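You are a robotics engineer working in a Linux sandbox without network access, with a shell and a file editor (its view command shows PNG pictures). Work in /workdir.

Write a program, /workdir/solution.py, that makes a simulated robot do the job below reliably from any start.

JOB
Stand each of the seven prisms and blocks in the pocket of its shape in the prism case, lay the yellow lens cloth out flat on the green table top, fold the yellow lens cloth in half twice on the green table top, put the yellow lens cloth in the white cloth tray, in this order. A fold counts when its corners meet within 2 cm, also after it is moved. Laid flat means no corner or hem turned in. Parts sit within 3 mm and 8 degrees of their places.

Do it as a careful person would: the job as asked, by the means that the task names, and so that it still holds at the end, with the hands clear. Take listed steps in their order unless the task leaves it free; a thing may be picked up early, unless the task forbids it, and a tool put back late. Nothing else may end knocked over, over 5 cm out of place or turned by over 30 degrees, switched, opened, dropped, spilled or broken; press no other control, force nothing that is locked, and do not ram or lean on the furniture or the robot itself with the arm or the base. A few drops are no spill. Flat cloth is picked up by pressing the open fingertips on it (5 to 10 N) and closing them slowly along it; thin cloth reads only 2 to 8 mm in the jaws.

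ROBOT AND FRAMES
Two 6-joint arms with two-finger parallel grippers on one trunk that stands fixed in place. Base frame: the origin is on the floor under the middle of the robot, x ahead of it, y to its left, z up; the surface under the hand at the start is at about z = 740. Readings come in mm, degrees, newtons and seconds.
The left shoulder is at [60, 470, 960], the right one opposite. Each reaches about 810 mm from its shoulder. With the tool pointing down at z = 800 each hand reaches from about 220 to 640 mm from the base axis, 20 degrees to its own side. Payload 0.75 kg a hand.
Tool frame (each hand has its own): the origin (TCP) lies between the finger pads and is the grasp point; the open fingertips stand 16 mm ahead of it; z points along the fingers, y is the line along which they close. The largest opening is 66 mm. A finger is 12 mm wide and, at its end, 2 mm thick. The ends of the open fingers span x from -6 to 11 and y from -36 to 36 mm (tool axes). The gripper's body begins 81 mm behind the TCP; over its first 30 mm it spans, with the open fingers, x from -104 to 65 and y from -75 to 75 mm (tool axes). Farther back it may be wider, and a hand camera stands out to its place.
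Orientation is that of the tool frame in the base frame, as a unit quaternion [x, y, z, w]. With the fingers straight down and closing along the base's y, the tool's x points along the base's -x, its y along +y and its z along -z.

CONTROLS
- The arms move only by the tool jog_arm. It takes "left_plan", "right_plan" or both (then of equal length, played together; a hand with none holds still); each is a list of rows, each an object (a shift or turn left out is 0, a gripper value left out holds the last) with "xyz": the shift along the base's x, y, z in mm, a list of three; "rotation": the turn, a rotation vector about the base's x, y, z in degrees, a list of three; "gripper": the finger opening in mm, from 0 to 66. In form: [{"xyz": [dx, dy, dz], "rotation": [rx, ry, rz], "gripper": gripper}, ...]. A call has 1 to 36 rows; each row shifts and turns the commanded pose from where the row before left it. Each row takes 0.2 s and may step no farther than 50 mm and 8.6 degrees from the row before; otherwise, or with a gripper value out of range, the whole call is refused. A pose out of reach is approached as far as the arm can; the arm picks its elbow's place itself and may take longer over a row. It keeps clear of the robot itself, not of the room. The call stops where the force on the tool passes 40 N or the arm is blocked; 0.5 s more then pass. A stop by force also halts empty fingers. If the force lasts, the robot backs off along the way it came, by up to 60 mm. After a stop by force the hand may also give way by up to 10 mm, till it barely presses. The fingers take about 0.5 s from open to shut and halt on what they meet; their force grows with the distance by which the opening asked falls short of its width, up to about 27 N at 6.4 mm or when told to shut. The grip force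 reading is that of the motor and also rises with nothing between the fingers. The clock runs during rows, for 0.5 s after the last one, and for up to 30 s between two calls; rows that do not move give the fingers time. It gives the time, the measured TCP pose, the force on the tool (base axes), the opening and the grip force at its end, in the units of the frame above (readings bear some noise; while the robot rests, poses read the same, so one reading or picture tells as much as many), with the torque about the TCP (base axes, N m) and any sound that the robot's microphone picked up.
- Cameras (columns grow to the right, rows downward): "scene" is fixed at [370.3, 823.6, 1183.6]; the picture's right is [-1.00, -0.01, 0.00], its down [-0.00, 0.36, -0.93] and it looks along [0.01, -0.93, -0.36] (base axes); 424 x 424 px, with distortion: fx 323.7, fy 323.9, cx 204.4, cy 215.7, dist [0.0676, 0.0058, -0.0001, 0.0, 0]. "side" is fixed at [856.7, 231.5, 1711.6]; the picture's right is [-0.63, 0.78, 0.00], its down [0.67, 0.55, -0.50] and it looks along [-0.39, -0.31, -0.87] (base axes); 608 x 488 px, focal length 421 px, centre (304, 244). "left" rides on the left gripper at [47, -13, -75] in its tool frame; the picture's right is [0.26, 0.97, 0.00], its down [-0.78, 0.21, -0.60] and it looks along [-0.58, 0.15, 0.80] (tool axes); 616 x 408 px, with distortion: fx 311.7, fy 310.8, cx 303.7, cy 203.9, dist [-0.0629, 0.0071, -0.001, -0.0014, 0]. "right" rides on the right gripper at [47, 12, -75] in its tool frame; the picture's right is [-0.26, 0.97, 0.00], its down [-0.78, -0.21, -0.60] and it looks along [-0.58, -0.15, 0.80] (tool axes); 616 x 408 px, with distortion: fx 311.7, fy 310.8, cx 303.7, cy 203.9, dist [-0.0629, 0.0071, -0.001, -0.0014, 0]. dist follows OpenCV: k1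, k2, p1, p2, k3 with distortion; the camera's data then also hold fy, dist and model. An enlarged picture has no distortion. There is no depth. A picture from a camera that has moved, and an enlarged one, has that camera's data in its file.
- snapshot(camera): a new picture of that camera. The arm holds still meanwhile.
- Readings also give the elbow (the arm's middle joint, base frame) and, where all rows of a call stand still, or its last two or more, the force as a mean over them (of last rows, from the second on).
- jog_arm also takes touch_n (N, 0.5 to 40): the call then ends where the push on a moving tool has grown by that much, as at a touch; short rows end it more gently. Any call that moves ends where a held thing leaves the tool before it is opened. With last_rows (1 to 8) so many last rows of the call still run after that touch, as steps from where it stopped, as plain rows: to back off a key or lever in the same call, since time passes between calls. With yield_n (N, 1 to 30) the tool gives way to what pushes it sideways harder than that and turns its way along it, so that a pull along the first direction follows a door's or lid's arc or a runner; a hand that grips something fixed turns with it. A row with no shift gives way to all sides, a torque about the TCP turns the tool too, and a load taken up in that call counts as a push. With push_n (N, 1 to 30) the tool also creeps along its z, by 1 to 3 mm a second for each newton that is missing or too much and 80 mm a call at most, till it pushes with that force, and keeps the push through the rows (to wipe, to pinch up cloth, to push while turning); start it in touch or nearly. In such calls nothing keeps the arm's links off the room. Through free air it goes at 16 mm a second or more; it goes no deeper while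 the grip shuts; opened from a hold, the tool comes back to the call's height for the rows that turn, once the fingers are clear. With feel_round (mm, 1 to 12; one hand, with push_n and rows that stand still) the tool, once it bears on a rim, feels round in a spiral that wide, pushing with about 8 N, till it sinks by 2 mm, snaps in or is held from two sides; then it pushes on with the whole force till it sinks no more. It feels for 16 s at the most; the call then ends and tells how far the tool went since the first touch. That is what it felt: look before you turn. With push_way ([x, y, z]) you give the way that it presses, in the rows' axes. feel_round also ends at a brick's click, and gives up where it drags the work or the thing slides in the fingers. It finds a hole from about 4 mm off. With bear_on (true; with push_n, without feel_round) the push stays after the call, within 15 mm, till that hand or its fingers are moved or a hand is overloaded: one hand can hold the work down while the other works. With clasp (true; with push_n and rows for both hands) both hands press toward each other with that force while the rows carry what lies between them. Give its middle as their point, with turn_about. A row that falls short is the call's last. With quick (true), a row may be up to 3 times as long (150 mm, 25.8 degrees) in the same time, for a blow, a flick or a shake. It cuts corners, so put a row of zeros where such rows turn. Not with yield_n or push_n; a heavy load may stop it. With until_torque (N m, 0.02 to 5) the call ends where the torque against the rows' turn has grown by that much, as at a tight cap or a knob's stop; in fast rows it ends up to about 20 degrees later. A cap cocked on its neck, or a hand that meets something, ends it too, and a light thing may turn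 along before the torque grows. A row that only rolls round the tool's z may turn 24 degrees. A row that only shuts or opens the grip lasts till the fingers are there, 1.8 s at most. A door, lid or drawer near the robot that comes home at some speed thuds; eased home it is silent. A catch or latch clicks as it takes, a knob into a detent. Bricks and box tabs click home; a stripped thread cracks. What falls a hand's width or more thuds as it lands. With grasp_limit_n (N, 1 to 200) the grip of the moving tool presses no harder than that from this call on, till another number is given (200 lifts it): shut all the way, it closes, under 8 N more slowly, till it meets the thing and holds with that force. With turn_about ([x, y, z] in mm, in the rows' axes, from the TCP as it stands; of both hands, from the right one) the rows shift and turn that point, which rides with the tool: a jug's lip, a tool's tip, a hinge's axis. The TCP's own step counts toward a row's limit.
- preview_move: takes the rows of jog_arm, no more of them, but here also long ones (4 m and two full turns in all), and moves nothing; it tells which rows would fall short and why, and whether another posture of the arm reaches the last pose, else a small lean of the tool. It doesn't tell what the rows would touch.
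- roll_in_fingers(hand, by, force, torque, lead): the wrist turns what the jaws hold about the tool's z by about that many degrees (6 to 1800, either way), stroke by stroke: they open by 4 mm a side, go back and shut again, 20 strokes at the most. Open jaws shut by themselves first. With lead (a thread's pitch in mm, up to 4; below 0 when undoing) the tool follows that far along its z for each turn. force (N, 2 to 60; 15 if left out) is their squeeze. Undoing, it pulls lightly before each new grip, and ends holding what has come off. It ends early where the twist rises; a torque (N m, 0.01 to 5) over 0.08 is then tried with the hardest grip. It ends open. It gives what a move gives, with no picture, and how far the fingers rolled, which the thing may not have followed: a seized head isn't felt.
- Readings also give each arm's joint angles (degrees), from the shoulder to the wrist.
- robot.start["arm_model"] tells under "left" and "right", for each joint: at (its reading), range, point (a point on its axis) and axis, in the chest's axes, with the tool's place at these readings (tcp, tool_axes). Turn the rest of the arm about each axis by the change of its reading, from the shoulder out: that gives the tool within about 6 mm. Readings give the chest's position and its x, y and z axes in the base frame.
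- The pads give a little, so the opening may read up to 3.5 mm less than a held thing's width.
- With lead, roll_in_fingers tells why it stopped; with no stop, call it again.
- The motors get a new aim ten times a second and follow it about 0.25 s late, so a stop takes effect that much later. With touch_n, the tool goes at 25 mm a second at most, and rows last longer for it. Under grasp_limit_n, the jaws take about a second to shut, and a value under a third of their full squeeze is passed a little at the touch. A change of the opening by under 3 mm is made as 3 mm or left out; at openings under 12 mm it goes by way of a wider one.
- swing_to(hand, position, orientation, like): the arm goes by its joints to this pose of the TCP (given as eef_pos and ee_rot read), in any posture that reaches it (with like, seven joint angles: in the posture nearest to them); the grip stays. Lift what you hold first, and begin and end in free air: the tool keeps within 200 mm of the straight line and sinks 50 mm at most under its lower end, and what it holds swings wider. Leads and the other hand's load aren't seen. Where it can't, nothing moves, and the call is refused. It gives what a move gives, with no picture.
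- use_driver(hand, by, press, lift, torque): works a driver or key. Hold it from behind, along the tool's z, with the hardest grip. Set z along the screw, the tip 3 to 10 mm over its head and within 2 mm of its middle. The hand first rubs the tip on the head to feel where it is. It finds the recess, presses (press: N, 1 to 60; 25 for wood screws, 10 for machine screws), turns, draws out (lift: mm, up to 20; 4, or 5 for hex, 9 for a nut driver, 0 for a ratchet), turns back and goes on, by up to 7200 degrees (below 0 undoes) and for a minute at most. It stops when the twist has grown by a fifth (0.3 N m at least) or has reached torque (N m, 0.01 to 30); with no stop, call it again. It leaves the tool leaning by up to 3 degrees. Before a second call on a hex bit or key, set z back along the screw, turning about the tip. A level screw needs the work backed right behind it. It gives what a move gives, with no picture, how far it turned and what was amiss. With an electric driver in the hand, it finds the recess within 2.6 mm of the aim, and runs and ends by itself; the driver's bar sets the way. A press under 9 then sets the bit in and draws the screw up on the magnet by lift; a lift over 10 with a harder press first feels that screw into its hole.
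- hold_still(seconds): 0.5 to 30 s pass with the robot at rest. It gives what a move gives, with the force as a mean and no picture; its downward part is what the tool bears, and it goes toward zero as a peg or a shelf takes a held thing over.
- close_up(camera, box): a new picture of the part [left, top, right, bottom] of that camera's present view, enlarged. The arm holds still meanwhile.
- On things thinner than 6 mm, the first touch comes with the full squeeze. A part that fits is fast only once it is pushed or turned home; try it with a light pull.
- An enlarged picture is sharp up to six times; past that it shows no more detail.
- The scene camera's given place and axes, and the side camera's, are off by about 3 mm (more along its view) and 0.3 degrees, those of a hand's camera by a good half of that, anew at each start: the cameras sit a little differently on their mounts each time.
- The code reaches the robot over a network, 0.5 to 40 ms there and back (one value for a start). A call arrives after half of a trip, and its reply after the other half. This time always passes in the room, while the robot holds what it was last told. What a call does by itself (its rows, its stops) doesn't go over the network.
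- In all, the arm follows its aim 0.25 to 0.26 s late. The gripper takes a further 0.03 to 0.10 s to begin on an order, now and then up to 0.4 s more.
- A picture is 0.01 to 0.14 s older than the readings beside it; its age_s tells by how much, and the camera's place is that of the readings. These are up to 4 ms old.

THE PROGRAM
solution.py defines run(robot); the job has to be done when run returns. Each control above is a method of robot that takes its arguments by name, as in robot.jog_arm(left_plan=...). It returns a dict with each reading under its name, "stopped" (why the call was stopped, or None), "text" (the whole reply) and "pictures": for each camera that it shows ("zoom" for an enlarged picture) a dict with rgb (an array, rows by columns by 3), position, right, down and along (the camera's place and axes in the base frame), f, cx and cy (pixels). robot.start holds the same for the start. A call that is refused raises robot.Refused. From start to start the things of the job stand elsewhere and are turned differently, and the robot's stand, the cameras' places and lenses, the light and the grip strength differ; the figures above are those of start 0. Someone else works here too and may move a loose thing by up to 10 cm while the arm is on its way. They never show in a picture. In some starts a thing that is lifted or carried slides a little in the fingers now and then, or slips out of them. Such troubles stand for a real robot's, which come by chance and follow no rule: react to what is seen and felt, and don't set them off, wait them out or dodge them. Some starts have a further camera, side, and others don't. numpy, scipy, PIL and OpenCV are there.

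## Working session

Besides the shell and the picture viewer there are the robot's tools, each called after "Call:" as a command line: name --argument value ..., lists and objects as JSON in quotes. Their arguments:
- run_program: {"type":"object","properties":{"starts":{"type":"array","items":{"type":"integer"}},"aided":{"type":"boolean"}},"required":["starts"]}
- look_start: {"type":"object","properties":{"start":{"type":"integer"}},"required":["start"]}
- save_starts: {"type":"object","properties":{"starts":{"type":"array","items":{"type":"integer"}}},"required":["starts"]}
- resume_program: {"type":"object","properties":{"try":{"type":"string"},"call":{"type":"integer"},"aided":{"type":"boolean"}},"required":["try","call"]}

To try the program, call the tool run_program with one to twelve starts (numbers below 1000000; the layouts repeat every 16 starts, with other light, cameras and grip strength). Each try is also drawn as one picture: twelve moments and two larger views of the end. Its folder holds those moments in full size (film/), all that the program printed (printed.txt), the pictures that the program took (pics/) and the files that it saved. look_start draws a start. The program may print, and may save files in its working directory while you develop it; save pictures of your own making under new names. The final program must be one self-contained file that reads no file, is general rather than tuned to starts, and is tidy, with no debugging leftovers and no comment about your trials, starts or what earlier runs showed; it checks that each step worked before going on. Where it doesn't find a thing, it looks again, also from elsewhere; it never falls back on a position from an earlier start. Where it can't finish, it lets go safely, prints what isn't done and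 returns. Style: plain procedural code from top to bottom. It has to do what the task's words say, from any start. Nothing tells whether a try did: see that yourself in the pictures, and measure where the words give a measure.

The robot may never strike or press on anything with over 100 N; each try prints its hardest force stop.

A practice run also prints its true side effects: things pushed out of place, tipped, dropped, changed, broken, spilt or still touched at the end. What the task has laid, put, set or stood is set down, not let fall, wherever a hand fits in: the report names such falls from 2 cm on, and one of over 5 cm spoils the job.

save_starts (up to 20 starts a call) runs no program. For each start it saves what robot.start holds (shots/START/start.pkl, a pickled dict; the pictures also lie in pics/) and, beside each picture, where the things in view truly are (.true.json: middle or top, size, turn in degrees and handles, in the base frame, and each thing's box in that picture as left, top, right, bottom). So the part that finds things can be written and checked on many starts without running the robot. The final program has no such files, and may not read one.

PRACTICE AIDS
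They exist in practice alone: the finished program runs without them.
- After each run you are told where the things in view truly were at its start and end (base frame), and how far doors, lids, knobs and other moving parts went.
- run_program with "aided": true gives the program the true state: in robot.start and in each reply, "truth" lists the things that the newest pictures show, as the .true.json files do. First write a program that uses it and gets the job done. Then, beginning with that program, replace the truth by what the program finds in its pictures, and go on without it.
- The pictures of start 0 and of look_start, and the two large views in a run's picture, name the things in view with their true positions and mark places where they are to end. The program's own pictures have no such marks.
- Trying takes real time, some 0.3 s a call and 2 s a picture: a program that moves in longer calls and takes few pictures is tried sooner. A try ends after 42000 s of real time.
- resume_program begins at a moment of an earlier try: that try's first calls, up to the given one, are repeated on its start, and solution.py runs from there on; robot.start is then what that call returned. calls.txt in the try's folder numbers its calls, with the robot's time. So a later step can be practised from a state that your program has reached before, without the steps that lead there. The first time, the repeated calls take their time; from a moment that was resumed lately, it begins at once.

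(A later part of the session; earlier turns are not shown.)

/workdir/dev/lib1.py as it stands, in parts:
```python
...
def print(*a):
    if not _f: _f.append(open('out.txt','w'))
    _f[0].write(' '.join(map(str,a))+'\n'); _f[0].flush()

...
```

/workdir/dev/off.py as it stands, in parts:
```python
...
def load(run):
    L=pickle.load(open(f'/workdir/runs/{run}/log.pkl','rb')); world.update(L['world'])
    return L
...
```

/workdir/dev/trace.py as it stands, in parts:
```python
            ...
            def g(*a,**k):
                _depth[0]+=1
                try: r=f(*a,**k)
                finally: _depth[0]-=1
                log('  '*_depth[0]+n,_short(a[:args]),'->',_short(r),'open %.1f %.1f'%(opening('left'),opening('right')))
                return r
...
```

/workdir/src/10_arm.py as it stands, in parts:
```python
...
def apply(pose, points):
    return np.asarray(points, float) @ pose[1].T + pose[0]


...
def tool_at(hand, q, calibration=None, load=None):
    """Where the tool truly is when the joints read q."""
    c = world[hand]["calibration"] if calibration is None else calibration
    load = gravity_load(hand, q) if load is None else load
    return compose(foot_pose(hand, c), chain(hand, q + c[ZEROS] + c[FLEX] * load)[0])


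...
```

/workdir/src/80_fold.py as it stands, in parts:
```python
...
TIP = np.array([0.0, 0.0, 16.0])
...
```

View /workdir/v/a.png

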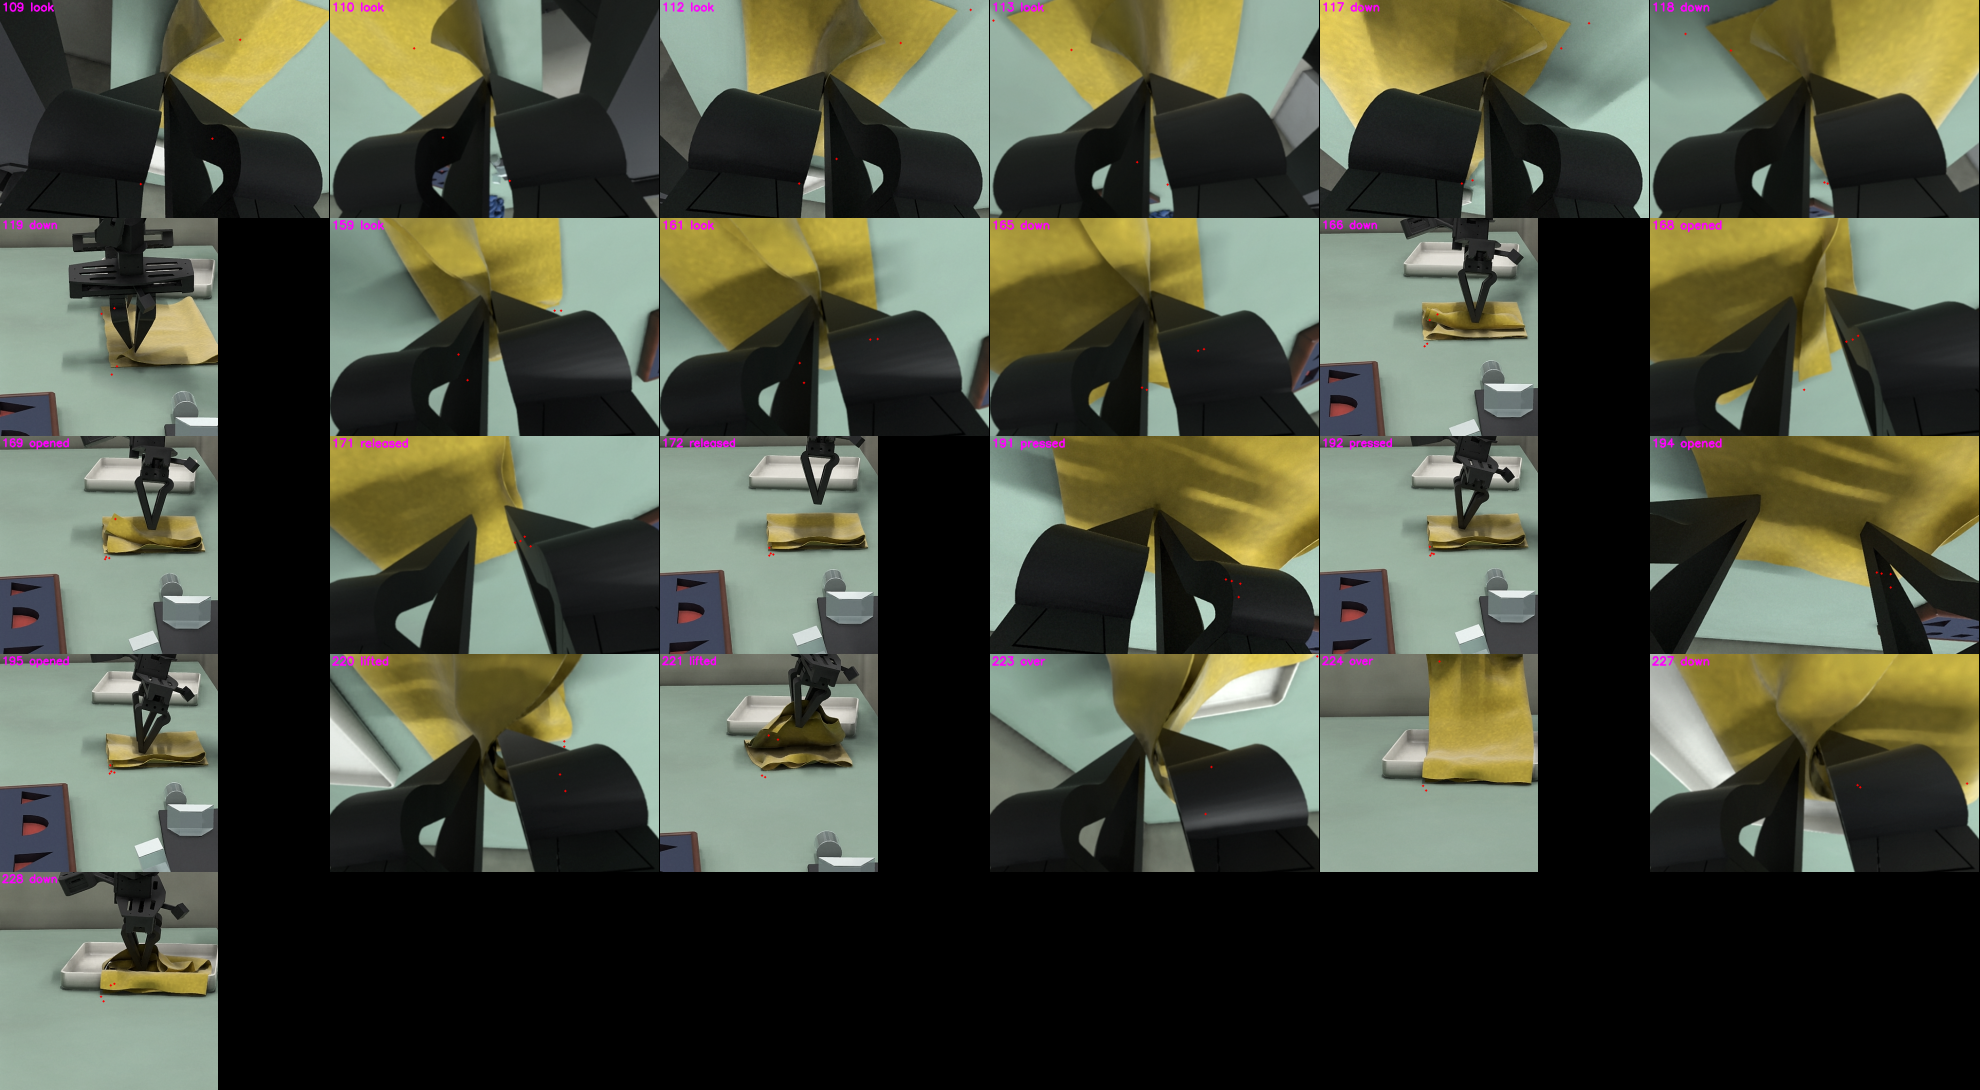

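```bash
cd /workdir && tail -n +14 dev/e47.py | cut -c1-260; for r in 053 054 059 060 062; do echo == $r; grep -vE "devs|inspect|SEE|CHECK" runs/${r}_start37/out.txt | cut -c1-170 | head -34; done
```

```text
        for h,(p,yaw,lean) in sets.items():
            R=tool(h)[1]; ax=bearing(yaw); y=R[:,1]*np.sign(R[:,1]@bearing(yaw+90))
            rec[h].append((r,round(float(np.degrees(np.arcsin(y[2]))),1),round(float(tip(h)[2]-740),2),round(float(np.array(o[h+'_moment'])@ax),2),round(o[h+'_force'][2],1)))
    for h in sets: log(h,sets[h],rec[h])
    lift_off(list(sets),40.)
def main(robot):
    resume(robot)
    level_test(dict(left=((458,90),90.,-15.),right=((455,-80),90.,15.)),(-1,0.,.5,1,1.5,2,2.5,3,4))
def run(robot): dev_run(robot,main)
== 053
[156 247s] left ((280, 190), -90.0, 0.0) [(-4, -3.8, 1.32, 0.41, 12.3), (-2, -1.8, 0.23, 0.07, 12.0), (-1, -1.0, -0.2, 0.3, 10.8), (0, 0.1, -0.6, -0.38, 11.3), (1, 1.2, 0
[156 247s] right ((280, -100), 90.0, 0.0) [(-4, -4.1, 1.09, 0.35, 11.9), (-2, -2.0, -0.07, 0.44, 12.8), (-1, -0.8, -0.69, 0.64, 14.0), (0, -0.7, -0.79, -0.22, 12.1), (1, 
[165 260s] STOPPED jog_arm stopped in row 6 (left hand): the force on the tool passed its limit at 46 N (the readings are from after the stop); the commanded pose is now 
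[172 271s] STOPPED jog_arm stopped in row 2 (left hand): the force on the tool passed its limit at 44 N (the readings are from after the stop); the commanded pose is now 
[181 284s] STOPPED jog_arm stopped in row 6 (left hand): the force on the tool passed its limit at 40 N (the readings are from after the stop); the commanded pose is now 
[186 292s] left ((520, 190), -45.0, 15.0) [(-4, -3.5, 22.75, 0.51, 13.0), (-2, -1.3, 22.15, 0.22, 10.3), (-1, -1.0, 21.31, 0.62, 15.6), (0, 0.7, 20.83, 0.24, 6.0), (1, 0.
[186 292s] right ((520, -165), 45.0, 15.0) [(-4, -4.2, 1.14, 0.5, 16.0), (-2, -2.2, 0.45, 0.13, 6.8), (-1, -1.0, -0.91, 0.65, 15.9), (0, -0.6, -0.59, 0.62, 17.9), (1, 1.0
[213 334s] left ((285, -50), -60.0, 30.0) [(-4, -4.4, 6.82, 0.26, 11.5), (-2, -1.9, 5.44, 0.26, 10.2), (-1, -1.3, 5.15, 0.29, 13.1), (0, 0.2, 4.44, -0.22, 12.8), (1, 1.3,
[213 334s] right ((510, -165), -140.0, -30.0) [(-4, -4.3, 0.05, 0.07, 12.7), (-2, -2.4, -1.13, 0.15, 13.1), (-1, -1.0, -2.02, 0.14, 13.6), (0, -0.1, -2.28, -0.33, 13.2), 
[214 336s] cpu 1.95
== 054
[164 260s] left ((458, 90), 90.0, -15.0) [(-1, -1.2, 2.23, 0.5, 10.7), (0.0, -0.3, 1.97, 0.47, 11.3), (0.5, -0.1, 1.78, 0.48, 11.4), (1, 0.4, 1.65, 0.55, 12.9), (1.5, 0.6
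[164 260s] right ((455, -80), 90.0, 15.0) [(-1, -1.9, 2.3, 0.49, 9.9), (0.0, -0.1, 1.07, 0.47, 10.6), (0.5, 0.2, 0.87, 0.46, 11.9), (1, 1.0, 0.5, 0.37, 12.1), (1.5, 1.1, 
[165 262s] cpu 1.32
== 059
[130 211s] [[469.0, 147.0], [326.0, 157.0], [311.0, -136.0], [455.0, -135.0]] [[466.0, -138.0, 741.0], [475.0, 150.0, 741.0], [482.0, 142.0, 746.0], [465.0, -129.0, 750.0
[131 211s]   tips before {'l': ([273, 166, 1125], 65.9, []), 'r': ([277, -155, 1127], 65.7, [])}
[135 218s] dab [329. 145. 740.] [331.7 142.7 741. ] [-6.2, 7.2, 12.2]
[139 224s] dab [327. 101. 740.] [328.1  99.1 740.8] [-4.5, 8.8, 12.2]
[143 230s] dab [325.  57. 740.] [330.2  52.6 743.2] [-5.9, 8.7, 12.7]
[147 235s] dab [322.  10. 740.] [328.    4.3 743.5] [-4.8, 10.2, 11.9]
[153 248s] dab [320. -37. 740.] [322.9 -38.1 742. ] [-5.4, -10.2, 11.1]
[157 253s] dab [318. -81. 740.] [319.4 -78.1 739.5] [-6.7, -9.8, 12.2]
[161 259s] dab [ 316. -125.  740.] [ 315.1 -126.5  739.5] [-6.6, -8.0, 11.2]
[164 264s]   tips after {'l': ([344, 472, 1002], 0.0, []), 'r': ([345, -471, 1006], 0.0, [])}
[167 267s] [[468.0, 150.0], [324.0, 154.0], [314.0, -135.0], [457.0, -139.0]] [[465.0, -141.0, 741.0], [474.0, 152.0, 741.0], [478.0, 146.0, 745.0], [464.0, -132.0, 750.0
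[174 281s] PINCH r 2 16 off 0 lean 0 ang 180 k3 d64 z9 used open 4.20
[174 281s] pinch () -> True open 65.7 4.2
[174 281s] pins {'right': [41.0, -8.0, 0.0]}
[177 283s]   tips step3 {'l': ([345, 470, 1004], 65.7, []), 'r': ([400, -104, 922], 3.4, [(0, [40, -27, -11]), (3, [51, -18, 20])])}
[177 283s] [[440, -131, 911], [474, 34, 741], [478, 29, 746], [451, -122, 942]]
[180 285s]   tips step5 {'l': ([345, 470, 1004], 65.7, []), 'r': ([401, -120, 1011], 3.4, [(0, [42, -27, -8]), (3, [51, -15, 22])])}
[180 285s] [[443, -147, 1003], [453, -154, 744], [475, -137, 751], [452, -135, 1033]]
[183 287s]   tips step6 {'l': ([345, 470, 1004], 65.7, []), 'r': ([401, -72, 980], 3.4, [(0, [40, -27, -9]), (3, [51, -16, 21])])}
[183 287s] [[441, -99, 971], [462, -143, 741], [473, -97, 741], [452, -88, 1001]]
[186 290s]   tips step8 {'l': ([345, 470, 1004], 65.7, []), 'r': ([402, 51, 865], 3.4, [(0, [42, -25, -10]), (3, [49, -22, 21])])}
[186 290s] [[444, 26, 855], [454, -125, 741], [478, -113, 741], [451, 29, 886]]
[189 292s]   tips step10 {'l': ([345, 470, 1004], 65.7, []), 'r': ([401, -42, 803], 3.4, [(0, [37, -27, -11]), (3, [49, -24, 15])])}
[189 292s] [[438, -69, 792], [454, -125, 741], [478, -113, 741], [450, -66, 818]]
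[189 292s] cpu 2.78
== 060
[172 284s] push_tray () -> True open 65.7 59.6
[174 290s] Traceback (most recent call last):
  File "solution.py", line 2215, in dev_run
    try: fn(_Rob(robot))
         ~~^^^^^^^^^^^^^
  File "solution.py", line 2570, in main
    drag(dict(right=(np.array([390.,-110,740]),np.array([10.,-150,0]))))
    ~~~~^^^^^^^^^^^^^^^^^^^^^^^^^^^^^^^^^^^^^^^^^^^^^^^^^^^^^^^^^^^^^^^^
  File "solution.py", line 2002, in drag
    options = {hand: stances(hand, [(point, heading(point - world[hand]["shoulder"]) + off, lean, 0.1 * abs(off))
                     ~~~~~~~^^^^^^^^^^^^^^^^^^^^^^^^^^^^^^^^^^^^^^^^^^^^^^^^^^^^^^^^^^^^^^^^^^^^^^^^^^^^^^^^^^^^^
                                    for off in (-40, -20, 0, 20, 40) for lean in (0, 15, 30, 40)])
                                    ^^^^^^^^^^^^^^^^^^^^^^^^^^^^^^^^^^^^^^^^^^^^^^^^^^^^^^^^^^^^^^
  File "solution.py", line 1687, in stances
    ways, points = [], things()
                       ~~~~~~^^
  File "solution.py", line 1682, in things
    return np.concatenate([apply(world["tray"], rim + z * UP) for z in (8.0, TRAY_HEIGHT - 3.0)] + [obstacles(None)])
                           ~~~~~^^^^^^^^^^^^^^^^^^^^^^^^^^^^^
  File "solution.py", line 77, in apply
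    return np.asarray(points, float) @ pose[1].T + pose[0]
                                       ~~~~^^^
TypeError: 'NoneType' object is not subscriptable

[174 290s] cpu 1.59
== 062
[200 326s] TRIAL side 2 0.35 lean -15 drop 1.3 F 7 -> 3.4 2.9 pin [36.  3. -1.] moved [ -8. -13.] 3/0: +4 +11 +6 2/1: +5 -5 +4
[212 343s] TRIAL side 0 0.35 lean 15 drop 1.9 F 14 -> 2.3 2.3 pin [23. 11.  1.] moved [-3. 22.] 3/0: +0 +6 +8 2/1: +10 -45 +25
[225 363s] TRIAL side 3 0.50 lean 15 drop 1.9 F 7 -> 3.4 2.9 pin [30. -3.  0.] moved [28.  5.] 3/0: -6 +7 +8 2/1: -3 +1 +10
[235 378s] EARLY 65.70 3.60
[237 380s] STOPPED jog_arm stopped in row 4 (right hand): the held thing left the tool; the commanded pose is now the measured one
[242 386s] TRIAL side 3 0.20 lean 15 drop 1.3 F 14 -> 2.7 2.9 pin [26. -7.  1.] moved [-2.  8.] 3/0: +0 +2 +2 2/1: -3 -0 +11
[253 400s] STOPPED jog_arm stopped in row 3 (right hand): the force on the tool passed its limit at 43 N (the readings are from after the stop); the commanded pose is now
[255 403s] TRIAL side 3 0.80 lean 15 drop 2.5 F 14 -> 7.6 6.9 pin [20. -4.  0.] moved [-2. -6.] 3/0: +1 +3 +4 2/1: -4 +10 +5
[268 423s] TRIAL side 2 0.65 lean 0 drop 1.9 F 20 -> 6.3 3.1 pin [34. -9. -2.] moved [-6.  6.] 3/0: +3 +5 +4 2/1: -5 +10 +4
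[282 441s] STOPPED jog_arm stopped in row 6 (right hand): the force on the tool passed its limit at 40 N (the readings are from after the stop); the commanded pose is now
[284 445s] TRIAL side 0 0.65 lean 15 drop 1.9 F 14 -> 2.5 2.3 pin [28.  7.  2.] moved [-10.  12.] 3/0: +2 +4 +4 2/1: -10 +9 +1
[297 464s] TRIAL side 3 0.35 lean 15 drop 1.9 F 7 -> 4.6 2.9 pin [27. -5.  0.] moved [ 6. -1.] 3/0: +0 +7 +3 2/1: -6 +3 +4
[310 482s] TRIAL side 3 0.65 lean 15 drop 1.3 F 14 -> 4.4 3.8 pin [ 20. -10.   1.] moved [ 2. -0.] 3/0: +0 +6 +3 2/1: -6 +3 +6
[326 504s] TRIAL side 2 0.35 lean 0 drop 2.5 F 14 -> 4.4 4.0 pin [41.  2. -2.] moved [-12.  -2.] 3/0: +2 +5 +4 2/1: -6 +2 +4
[336 518s] STOPPED jog_arm stopped in row 3 (right hand): the force on the tool passed its limit at 52 N (the readings are from after the stop); the commanded pose is now
[338 521s] TRIAL side 0 0.35 lean 15 drop 1.9 F 20 -> 4.4 2.1 pin [20. 15.  1.] moved [-2. -3.] 3/0: +2 +5 +3 2/1: -18 -2 +0
[350 540s] TRIAL side 3 0.50 lean 15 drop 1.3 F 7 -> 6.7 3.8 pin [32. -2.  1.] moved [22.  0.] 3/0: +1 +8 +3 2/1: -2 -2 +1
[366 563s] TRIAL side 3 0.20 lean 15 drop 1.9 F 7 -> 4.2 2.9 pin [35. -5.  0.] moved [-16.  -1.] 3/0: -4 +2 +6 2/1: -3 -1 +1
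[378 580s] TRIAL side 3 0.80 lean 15 drop 1.3 F 14 -> 3.4 3.1 pin [ 21. -11.   1.] moved [-6. -4.] 3/0: -2 +4 +6 2/1: -5 +4 +0
[393 604s] TRIAL side 2 0.60 lean 0 drop 2.5 F 14 -> 5.9 2.9 pin [42. -1. -2.] moved [-2.  7.] 3/0: +10 +38 +24 2/1: -6 +1 +0
[407 622s] STOPPED jog_arm stopped in row 3 (right hand): the force on the tool passed its limit at 42 N (the readings are from after the stop); the commanded pose is now
[409 625s] TRIAL side 0 0.60 lean 15 drop 1.9 F 20 -> 3.1 2.7 pin [21. 11.  1.] moved [-3.  3.] 3/0: +2 +2 +19 2/1: -2 +2 +0
[422 645s] TRIAL side 3 0.35 lean 15 drop 1.3 F 7 -> 3.1 3.1 pin [31. -3.  1.] moved [10. -6.] 3/0: -2 +2 +10 2/1: -2 -1 +1
[433 658s] STOPPED jog_arm stopped in row 4 (right hand): the force on the tool passed its limit at 52 N (the readings are from after the stop); the commanded pose is now
[435 661s] TRIAL side 3 0.65 lean 15 drop 1.9 F 14 -> 2.9 2.7 pin [28. -6.  1.] moved [-6. -2.] 3/0: -2 +1 +8 2/1: -5 +3 +0
[435 661s] cpu 9.11
```

```bash
cd /workdir && grep -E "left \(|right \(" runs/053_start37/out.txt runs/054_start37/out.txt | cut -d' ' -f3- ; cat > /tmp/pm.py <<'EOF'
exec(open('/workdir/dev/off.py').read())
L=load('073_start37')
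for h,(q0,s0),path,q1,ok,o in L['moves']:
    p=tool_at(h,q1); t=apply(p,TIP); g=tool_at(h,path[-1]); tg=apply(g,TIP)
    if tg[2]<743 and h=='right': print(h,t.round(1),tg.round(1),'roll got %.1f want %.1f'%(np.degrees(p[1][2,1]),np.degrees(g[1][2,1])),p[1][:,1].round(2),q1.round())
EOF
python3 /tmp/pm.py
```

```text
left ((280, 190), -90.0, 0.0) [(-4, -3.8, 1.32, 0.41, 12.3), (-2, -1.8, 0.23, 0.07, 12.0), (-1, -1.0, -0.2, 0.3, 10.8), (0, 0.1, -0.6, -0.38, 11.3), (1, 1.2, 0.22, -0.24, 9.9), (2, 1.9, 0.52, -0.49, 13.0), (4, 4.2, 1.79, -0.5, 12.8)]
right ((280, -100), 90.0, 0.0) [(-4, -4.1, 1.09, 0.35, 11.9), (-2, -2.0, -0.07, 0.44, 12.8), (-1, -0.8, -0.69, 0.64, 14.0), (0, -0.7, -0.79, -0.22, 12.1), (1, 0.7, -0.1, -0.15, 11.5), (2, 1.8, 0.75, -0.18, 10.9), (4, 4.1, 1.7, -0.09, 11.5)]
left ((520, 190), -45.0, 15.0) [(-4, -3.5, 22.75, 0.51, 13.0), (-2, -1.3, 22.15, 0.22, 10.3), (-1, -1.0, 21.31, 0.62, 15.6), (0, 0.7, 20.83, 0.24, 6.0), (1, 0.9, 20.21, 0.58, 13.0), (2, 2.8, 16.41, 0.06, 6.5), (4, 4.5, 11.07, 0.44, 12.2)]
right ((520, -165), 45.0, 15.0) [(-4, -4.2, 1.14, 0.5, 16.0), (-2, -2.2, 0.45, 0.13, 6.8), (-1, -1.0, -0.91, 0.65, 15.9), (0, -0.6, -0.59, 0.62, 17.9), (1, 1.0, -1.08, -0.51, 13.4), (2, 1.7, -0.4, -0.28, 12.0), (4, 4.0, 0.67, -0.21, 13.1)]
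left ((285, -50), -60.0, 30.0) [(-4, -4.4, 6.82, 0.26, 11.5), (-2, -1.9, 5.44, 0.26, 10.2), (-1, -1.3, 5.15, 0.29, 13.1), (0, 0.2, 4.44, -0.22, 12.8), (1, 1.3, 5.26, -0.09, 11.7), (2, 2.2, 5.69, -0.03, 9.4), (4, 2.2, 5.69, -0.08, 11.8)]
right ((510, -165), -140.0, -30.0) [(-4, -4.3, 0.05, 0.07, 12.7), (-2, -2.4, -1.13, 0.15, 13.1), (-1, -1.0, -2.02, 0.14, 13.6), (0, -0.1, -2.28, -0.33, 13.2), (1, 0.8, -1.55, -0.36, 13.9), (2, 2.1, -1.17, -0.31, 13.9), (4, 2.0, -1.13, -0.29, 11.2)]
left ((458, 90), 90.0, -15.0) [(-1, -1.2, 2.23, 0.5, 10.7), (0.0, -0.3, 1.97, 0.47, 11.3), (0.5, -0.1, 1.78, 0.48, 11.4), (1, 0.4, 1.65, 0.55, 12.9), (1.5, 0.6, 1.7, 0.18, 11.0), (2, 2.6, 1.62, 0.03, 12.4), (2.5, 1.9, 1.21, 0.07, 11.7), (3, 3.0, 2.13, -0.02, 13.7), (4, 4.1, 2.47, 0.03, 11.4)]
right ((455, -80), 90.0, 15.0) [(-1, -1.9, 2.3, 0.49, 9.9), (0.0, -0.1, 1.07, 0.47, 10.6), (0.5, 0.2, 0.87, 0.46, 11.9), (1, 1.0, 0.5, 0.37, 12.1), (1.5, 1.1, 0.41, 0.43, 10.4), (2, 1.7, 0.39, 0.17, 12.5), (2.5, 2.1, 0.13, 0.03, 14.8), (3, 3.3, 1.0, -0.0, 11.8), (4, 3.8, 1.33, 0.04, 12.5)]
right [520.7 -91.5 739.7] [522.9 -91.5 739.9] roll got 1.2 want 1.0 [-1.   -0.01  0.02] [ 35.  59.  53.  15.  58. -63.]
right [308.3 -32.  740. ] [308.8 -32.1 741. ] roll got -0.3 want 0.0 [-0.04  1.   -0.01] [60. 46. 79. -0. 53. 58.]
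right [ 312.4 -103.1  739.7] [ 312.  -102.2  741. ] roll got 0.1 want 0.0 [-0.05  1.    0.  ] [55. 37. 97. -0. 43. 53.]
right [ 314.3 -173.1  743.3] [ 312.8 -175.3  742.6] roll got 0.2 want 0.0 [-0.05  1.    0.  ] [ 44.  35. 101.  12.  52.  33.]
right [ 383.3 -194.3  738.6] [ 383.5 -194.   738.8] roll got 2.0 want 1.7 [0.02 1.   0.04] [ 40.  33. 104.   2.  38.  39.]
right [342.1 -48.1 742.5] [342.5 -49.  741. ] roll got -0.2 want -0.0 [-1. -0. -0.] [ 56.  45.  79.   0.  52. -35.]
right [411.6 -49.7 740.4] [411.5 -49.  741. ] roll got -0.2 want -0.0 [-1. -0. -0.] [ 50.  54.  62.  -0.  61. -40.]
right [376.   63.8 743. ] [377.4  63.6 742.6] roll got 0.1 want 0.0 [-1. -0.  0.] [ 56.  61.  50.  10.  55. -39.]
right [377.9 -79.8 742. ] [377.6 -80.2 740.5] roll got -1.9 want -1.9 [-0.11  0.99 -0.03] [ 56.  41.  90. -19.  39.  63.]
```

```bash
cd /workdir && sed -n 1,133p src/30_see.py; grep -n "def viewpoint" -A22 src/*.py | cut -d- -f3- ; grep -n "def sight_line" -A4 src/*.py
```

```text
# ---------------------------------------------------------------- pictures

def as_view(picture):
    """A picture free of distortion, with its camera's pose and lens."""
    rgb, focal = np.asarray(picture["rgb"]), float(picture["f"])
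    centre = np.array([picture["cx"], picture["cy"]]) - 0.5
    if picture.get("dist") is not None:
        lens = np.array([[focal, 0, centre[0]], [0, picture.get("fy", focal), centre[1]], [0, 0, 1.0]])
        plain = np.array([[focal, 0, centre[0]], [0, focal, centre[1]], [0, 0, 1.0]])
        maps = cv2.initUndistortRectifyMap(lens, np.asarray(picture["dist"], float), None, plain,
                                           rgb.shape[1::-1], cv2.CV_32FC1)
        rgb = cv2.remap(rgb, *maps, cv2.INTER_CUBIC, borderMode=cv2.BORDER_REPLICATE)
    u, _, vt = np.linalg.svd(np.array([picture["right"], picture["down"], picture["along"]], float).T)
    return {"rgb": rgb.astype(np.float32), "focal": focal, "centre": centre,
            "pose": (np.array(picture["position"], float), u @ vt)}


def project(view, points):
    local = (np.asarray(points, float) - view["pose"][0]) @ view["pose"][1]
    return local[..., :2] / np.maximum(local[..., 2:], 1e-3) * view["focal"] + view["centre"]


def on_plane(view, pixels, z):
    """Where the rays through these pixels meet the height z."""
    flat = (np.asarray(pixels, float) - view["centre"]) / view["focal"]
    rays = np.concatenate([flat, np.ones_like(flat[..., :1])], axis=-1) @ view["pose"][1].T
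    return view["pose"][0] + rays * (z - view["pose"][0][2]) / np.minimum(rays[..., 2:], -1e-3)


def inside(view, pixels, border=0.0):
    height, width = view["rgb"].shape[:2]
    return np.all((pixels >= border) & (pixels <= np.array([width, height]) - 1 - border), axis=-1)


def sample(image, pixels):
    """Values of an image at a two-dimensional array of pixels; zero outside."""
    pixels = np.clip(pixels, -1e4, 1e4).astype(np.float32)
    return cv2.remap(image.astype(np.float32, copy=False), pixels[..., 0], pixels[..., 1], cv2.INTER_LINEAR)


def bare_view(camera):
    """What a camera would see now, without taking the picture."""
    view = dict(world["lenses"][camera])
    if camera in HANDS:
        view["pose"] = compose(tool(camera), camera_mount(camera))
    return view


def look(camera, around=None):
    """Take a picture, enlarged on the points `around` if any are given."""
    whole, box = bare_view(camera), None
    if around is not None:
        size, pixels = np.array(whole["rgb"].shape[1::-1]), project(whole, around)
        low, high = np.clip(pixels.min(axis=0), 0, size), np.clip(pixels.max(axis=0), 0, size)
        half = size * max(((high - low) / size).max(), 1 / 6) / 2
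        middle = np.clip((low + high) / 2, half, size - half)
        if half[0] < 0.42 * size[0]:
            box = [int(round(v)) for v in np.r_[middle - half, middle + half]]
    if box is None:
        view = as_view(world["robot"].snapshot(camera=camera)["pictures"][camera])
    else:
        view = as_view(world["robot"].close_up(camera=camera, box=box)["pictures"]["zoom"])
    view["camera"] = camera
    if camera in HANDS:
        view.update(pose=whole["pose"], q=world[camera]["q"].copy(), opening=opening(camera))
    return view


def grid_on(low, high, step, z):
    """Points on a level plane: rows run along y, columns along x."""
    x, y = np.meshgrid(np.arange(low[0], high[0], step), np.arange(low[1], high[1], step))
    return np.stack([x, y, np.full_like(x, z)], axis=-1)


def edge_normals(view, points, tangents):
    """Pixels of points on edges, and the edges' normals in the picture."""
    pixels = project(view, points)
    along = unit(project(view, points + 0.1 * tangents) - pixels)
    return pixels, np.c_[-along[:, 1], along[:, 0]]


def edge_slopes(view, points, normals, pivot):
    """How far points move along their normals, in pixels, for a shift (mm) and turn (degrees) about `pivot`."""
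    position, R = view["pose"]
    local = (points - position) @ R
    depth = local[:, 2:]
    per_mm = np.c_[normals, -(normals * local[:, :2]).sum(axis=1, keepdims=True) / depth] @ R.T * view["focal"] / depth
    return np.c_[per_mm, np.radians(np.cross(points - pivot, per_mm))]


def strongest_step(strength, offsets):
    """For each row of edge strengths: the offset of its peak, to a fraction of a pixel, and the peak's height."""
    peak, height = strength.argmax(axis=1), strength.max(axis=1)
    close = np.abs(offsets - offsets[peak][:, None]) < 1.6
    weight = np.clip(strength - 0.6 * height[:, None], 0, None) * close + 1e-9
    return (weight * offsets).sum(axis=1) / weight.sum(axis=1), height * (peak > 0) * (peak < len(offsets) - 1)


def robust_step(slopes, misses, scale, prior, step=0.0):
    """Least squares that shrugs off misses well beyond `scale`. Gives the step and its information."""
    step = step + np.zeros(slopes.shape[1])
    for width in (3.0, 2.0, 1.4, 1.0, 1.0):
        weight = 1.0 / (1.0 + ((misses - slopes @ step) / (width * scale)) ** 2) ** 2
        information = slopes.T @ (slopes * weight[:, None]) + prior
        step = np.linalg.solve(information, slopes.T @ (weight * misses))
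    return step, information


def nudged(pose, step):
    return pose[0] + step[:3], to_matrix(step[3:]) @ pose[1]


def viewpoint(hand, target, distance, direction, pixel=(300, 150), roll=None):
    """Joints that put `target` at that pixel of the hand's camera, seen as nearly as possible from
    `distance` along `direction`. `roll` asks for a heading of the tool. None if there are none."""
    lens, mount, best = world["lenses"][hand], camera_mount(hand), (np.inf, None)
    ray = mount[1] @ unit(np.r_[(np.array(pixel) - lens["centre"]) / lens["focal"], 1.0])
    away = unit(lifted(target - world[hand]["shoulder"], 0.0))
    for give in (0.0, 0.15, 0.3, 0.5, 0.8, 1.2):
        sight = unit(unit(direction) + give * away)
        base = Rotation.align_vectors([sight], [ray])[0].as_matrix()
        for spin in range(0, 360, 20):
            R = to_matrix(sight * spin) @ base
            pose = (target - sight * distance * (1 + 0.3 * give) - R @ mount[0], R)
            q = posture_for(hand, pose, margin=3.0)
            if q is None or lowest_point(pose) < TABLE_Z + 75.0 or pose[0][0] < 240.0:
                continue
            cost = 200.0 * give + 0.25 * np.abs(q - world[hand]["q"]).max() + 0.1 * abs(q[3])
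            cost += 0.0 if roll is None else abs(wrap(heading(R[:, 1]) - 90.0 - roll))
            best = min(best, (cost, q), key=lambda option: option[0])
    return best[1]
src/30_see.py:115:def viewpoint(hand, target, distance, direction, pixel=(300, 150), roll=None):
    """Joints that put `target` at that pixel of the hand's camera, seen as nearly as possible from
    `distance` along `direction`. `roll` asks for a heading of the tool. None if there are none."""
    lens, mount, best = world["lenses"][hand], camera_mount(hand), (np.inf, None)
    ray = mount[1] @ unit(np.r_[(np.array(pixel) - lens["centre"]) / lens["focal"], 1.0])
    away = unit(lifted(target - world[hand]["shoulder"], 0.0))
    for give in (0.0, 0.15, 0.3, 0.5, 0.8, 1.2):
        sight = unit(unit(direction) + give * away)
        base = Rotation.align_vectors([sight], [ray])[0].as_matrix()
        for spin in range(0, 360, 20):
            R = to_matrix(sight * spin) @ base
            pose = (target - sight * distance * (1 + 0.3 * give) - R @ mount[0], R)
            q = posture_for(hand, pose, margin=3.0)
            if q is None or lowest_point(pose) < TABLE_Z + 75.0 or pose[0][0] < 240.0:
                continue
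            cost = 200.0 * give + 0.25 * np.abs(q - world[hand]["q"]).max() + 0.1 * abs(q[3])
            cost += 0.0 if roll is None else abs(wrap(heading(R[:, 1]) - 90.0 - roll))
            best = min(best, (cost, q), key=lambda option: option[0])
    return best[1]
src/45_calibrate.py:3:def sight_line(outward, tilt):
src/45_calibrate.py-4-    """A direction that looks down, tilted toward a heading."""
src/45_calibrate.py-5-    return bearing(outward) * np.sin(np.radians(tilt)) - UP * np.cos(np.radians(tilt))
src/45_calibrate.py-6-
src/45_calibrate.py-7-
```

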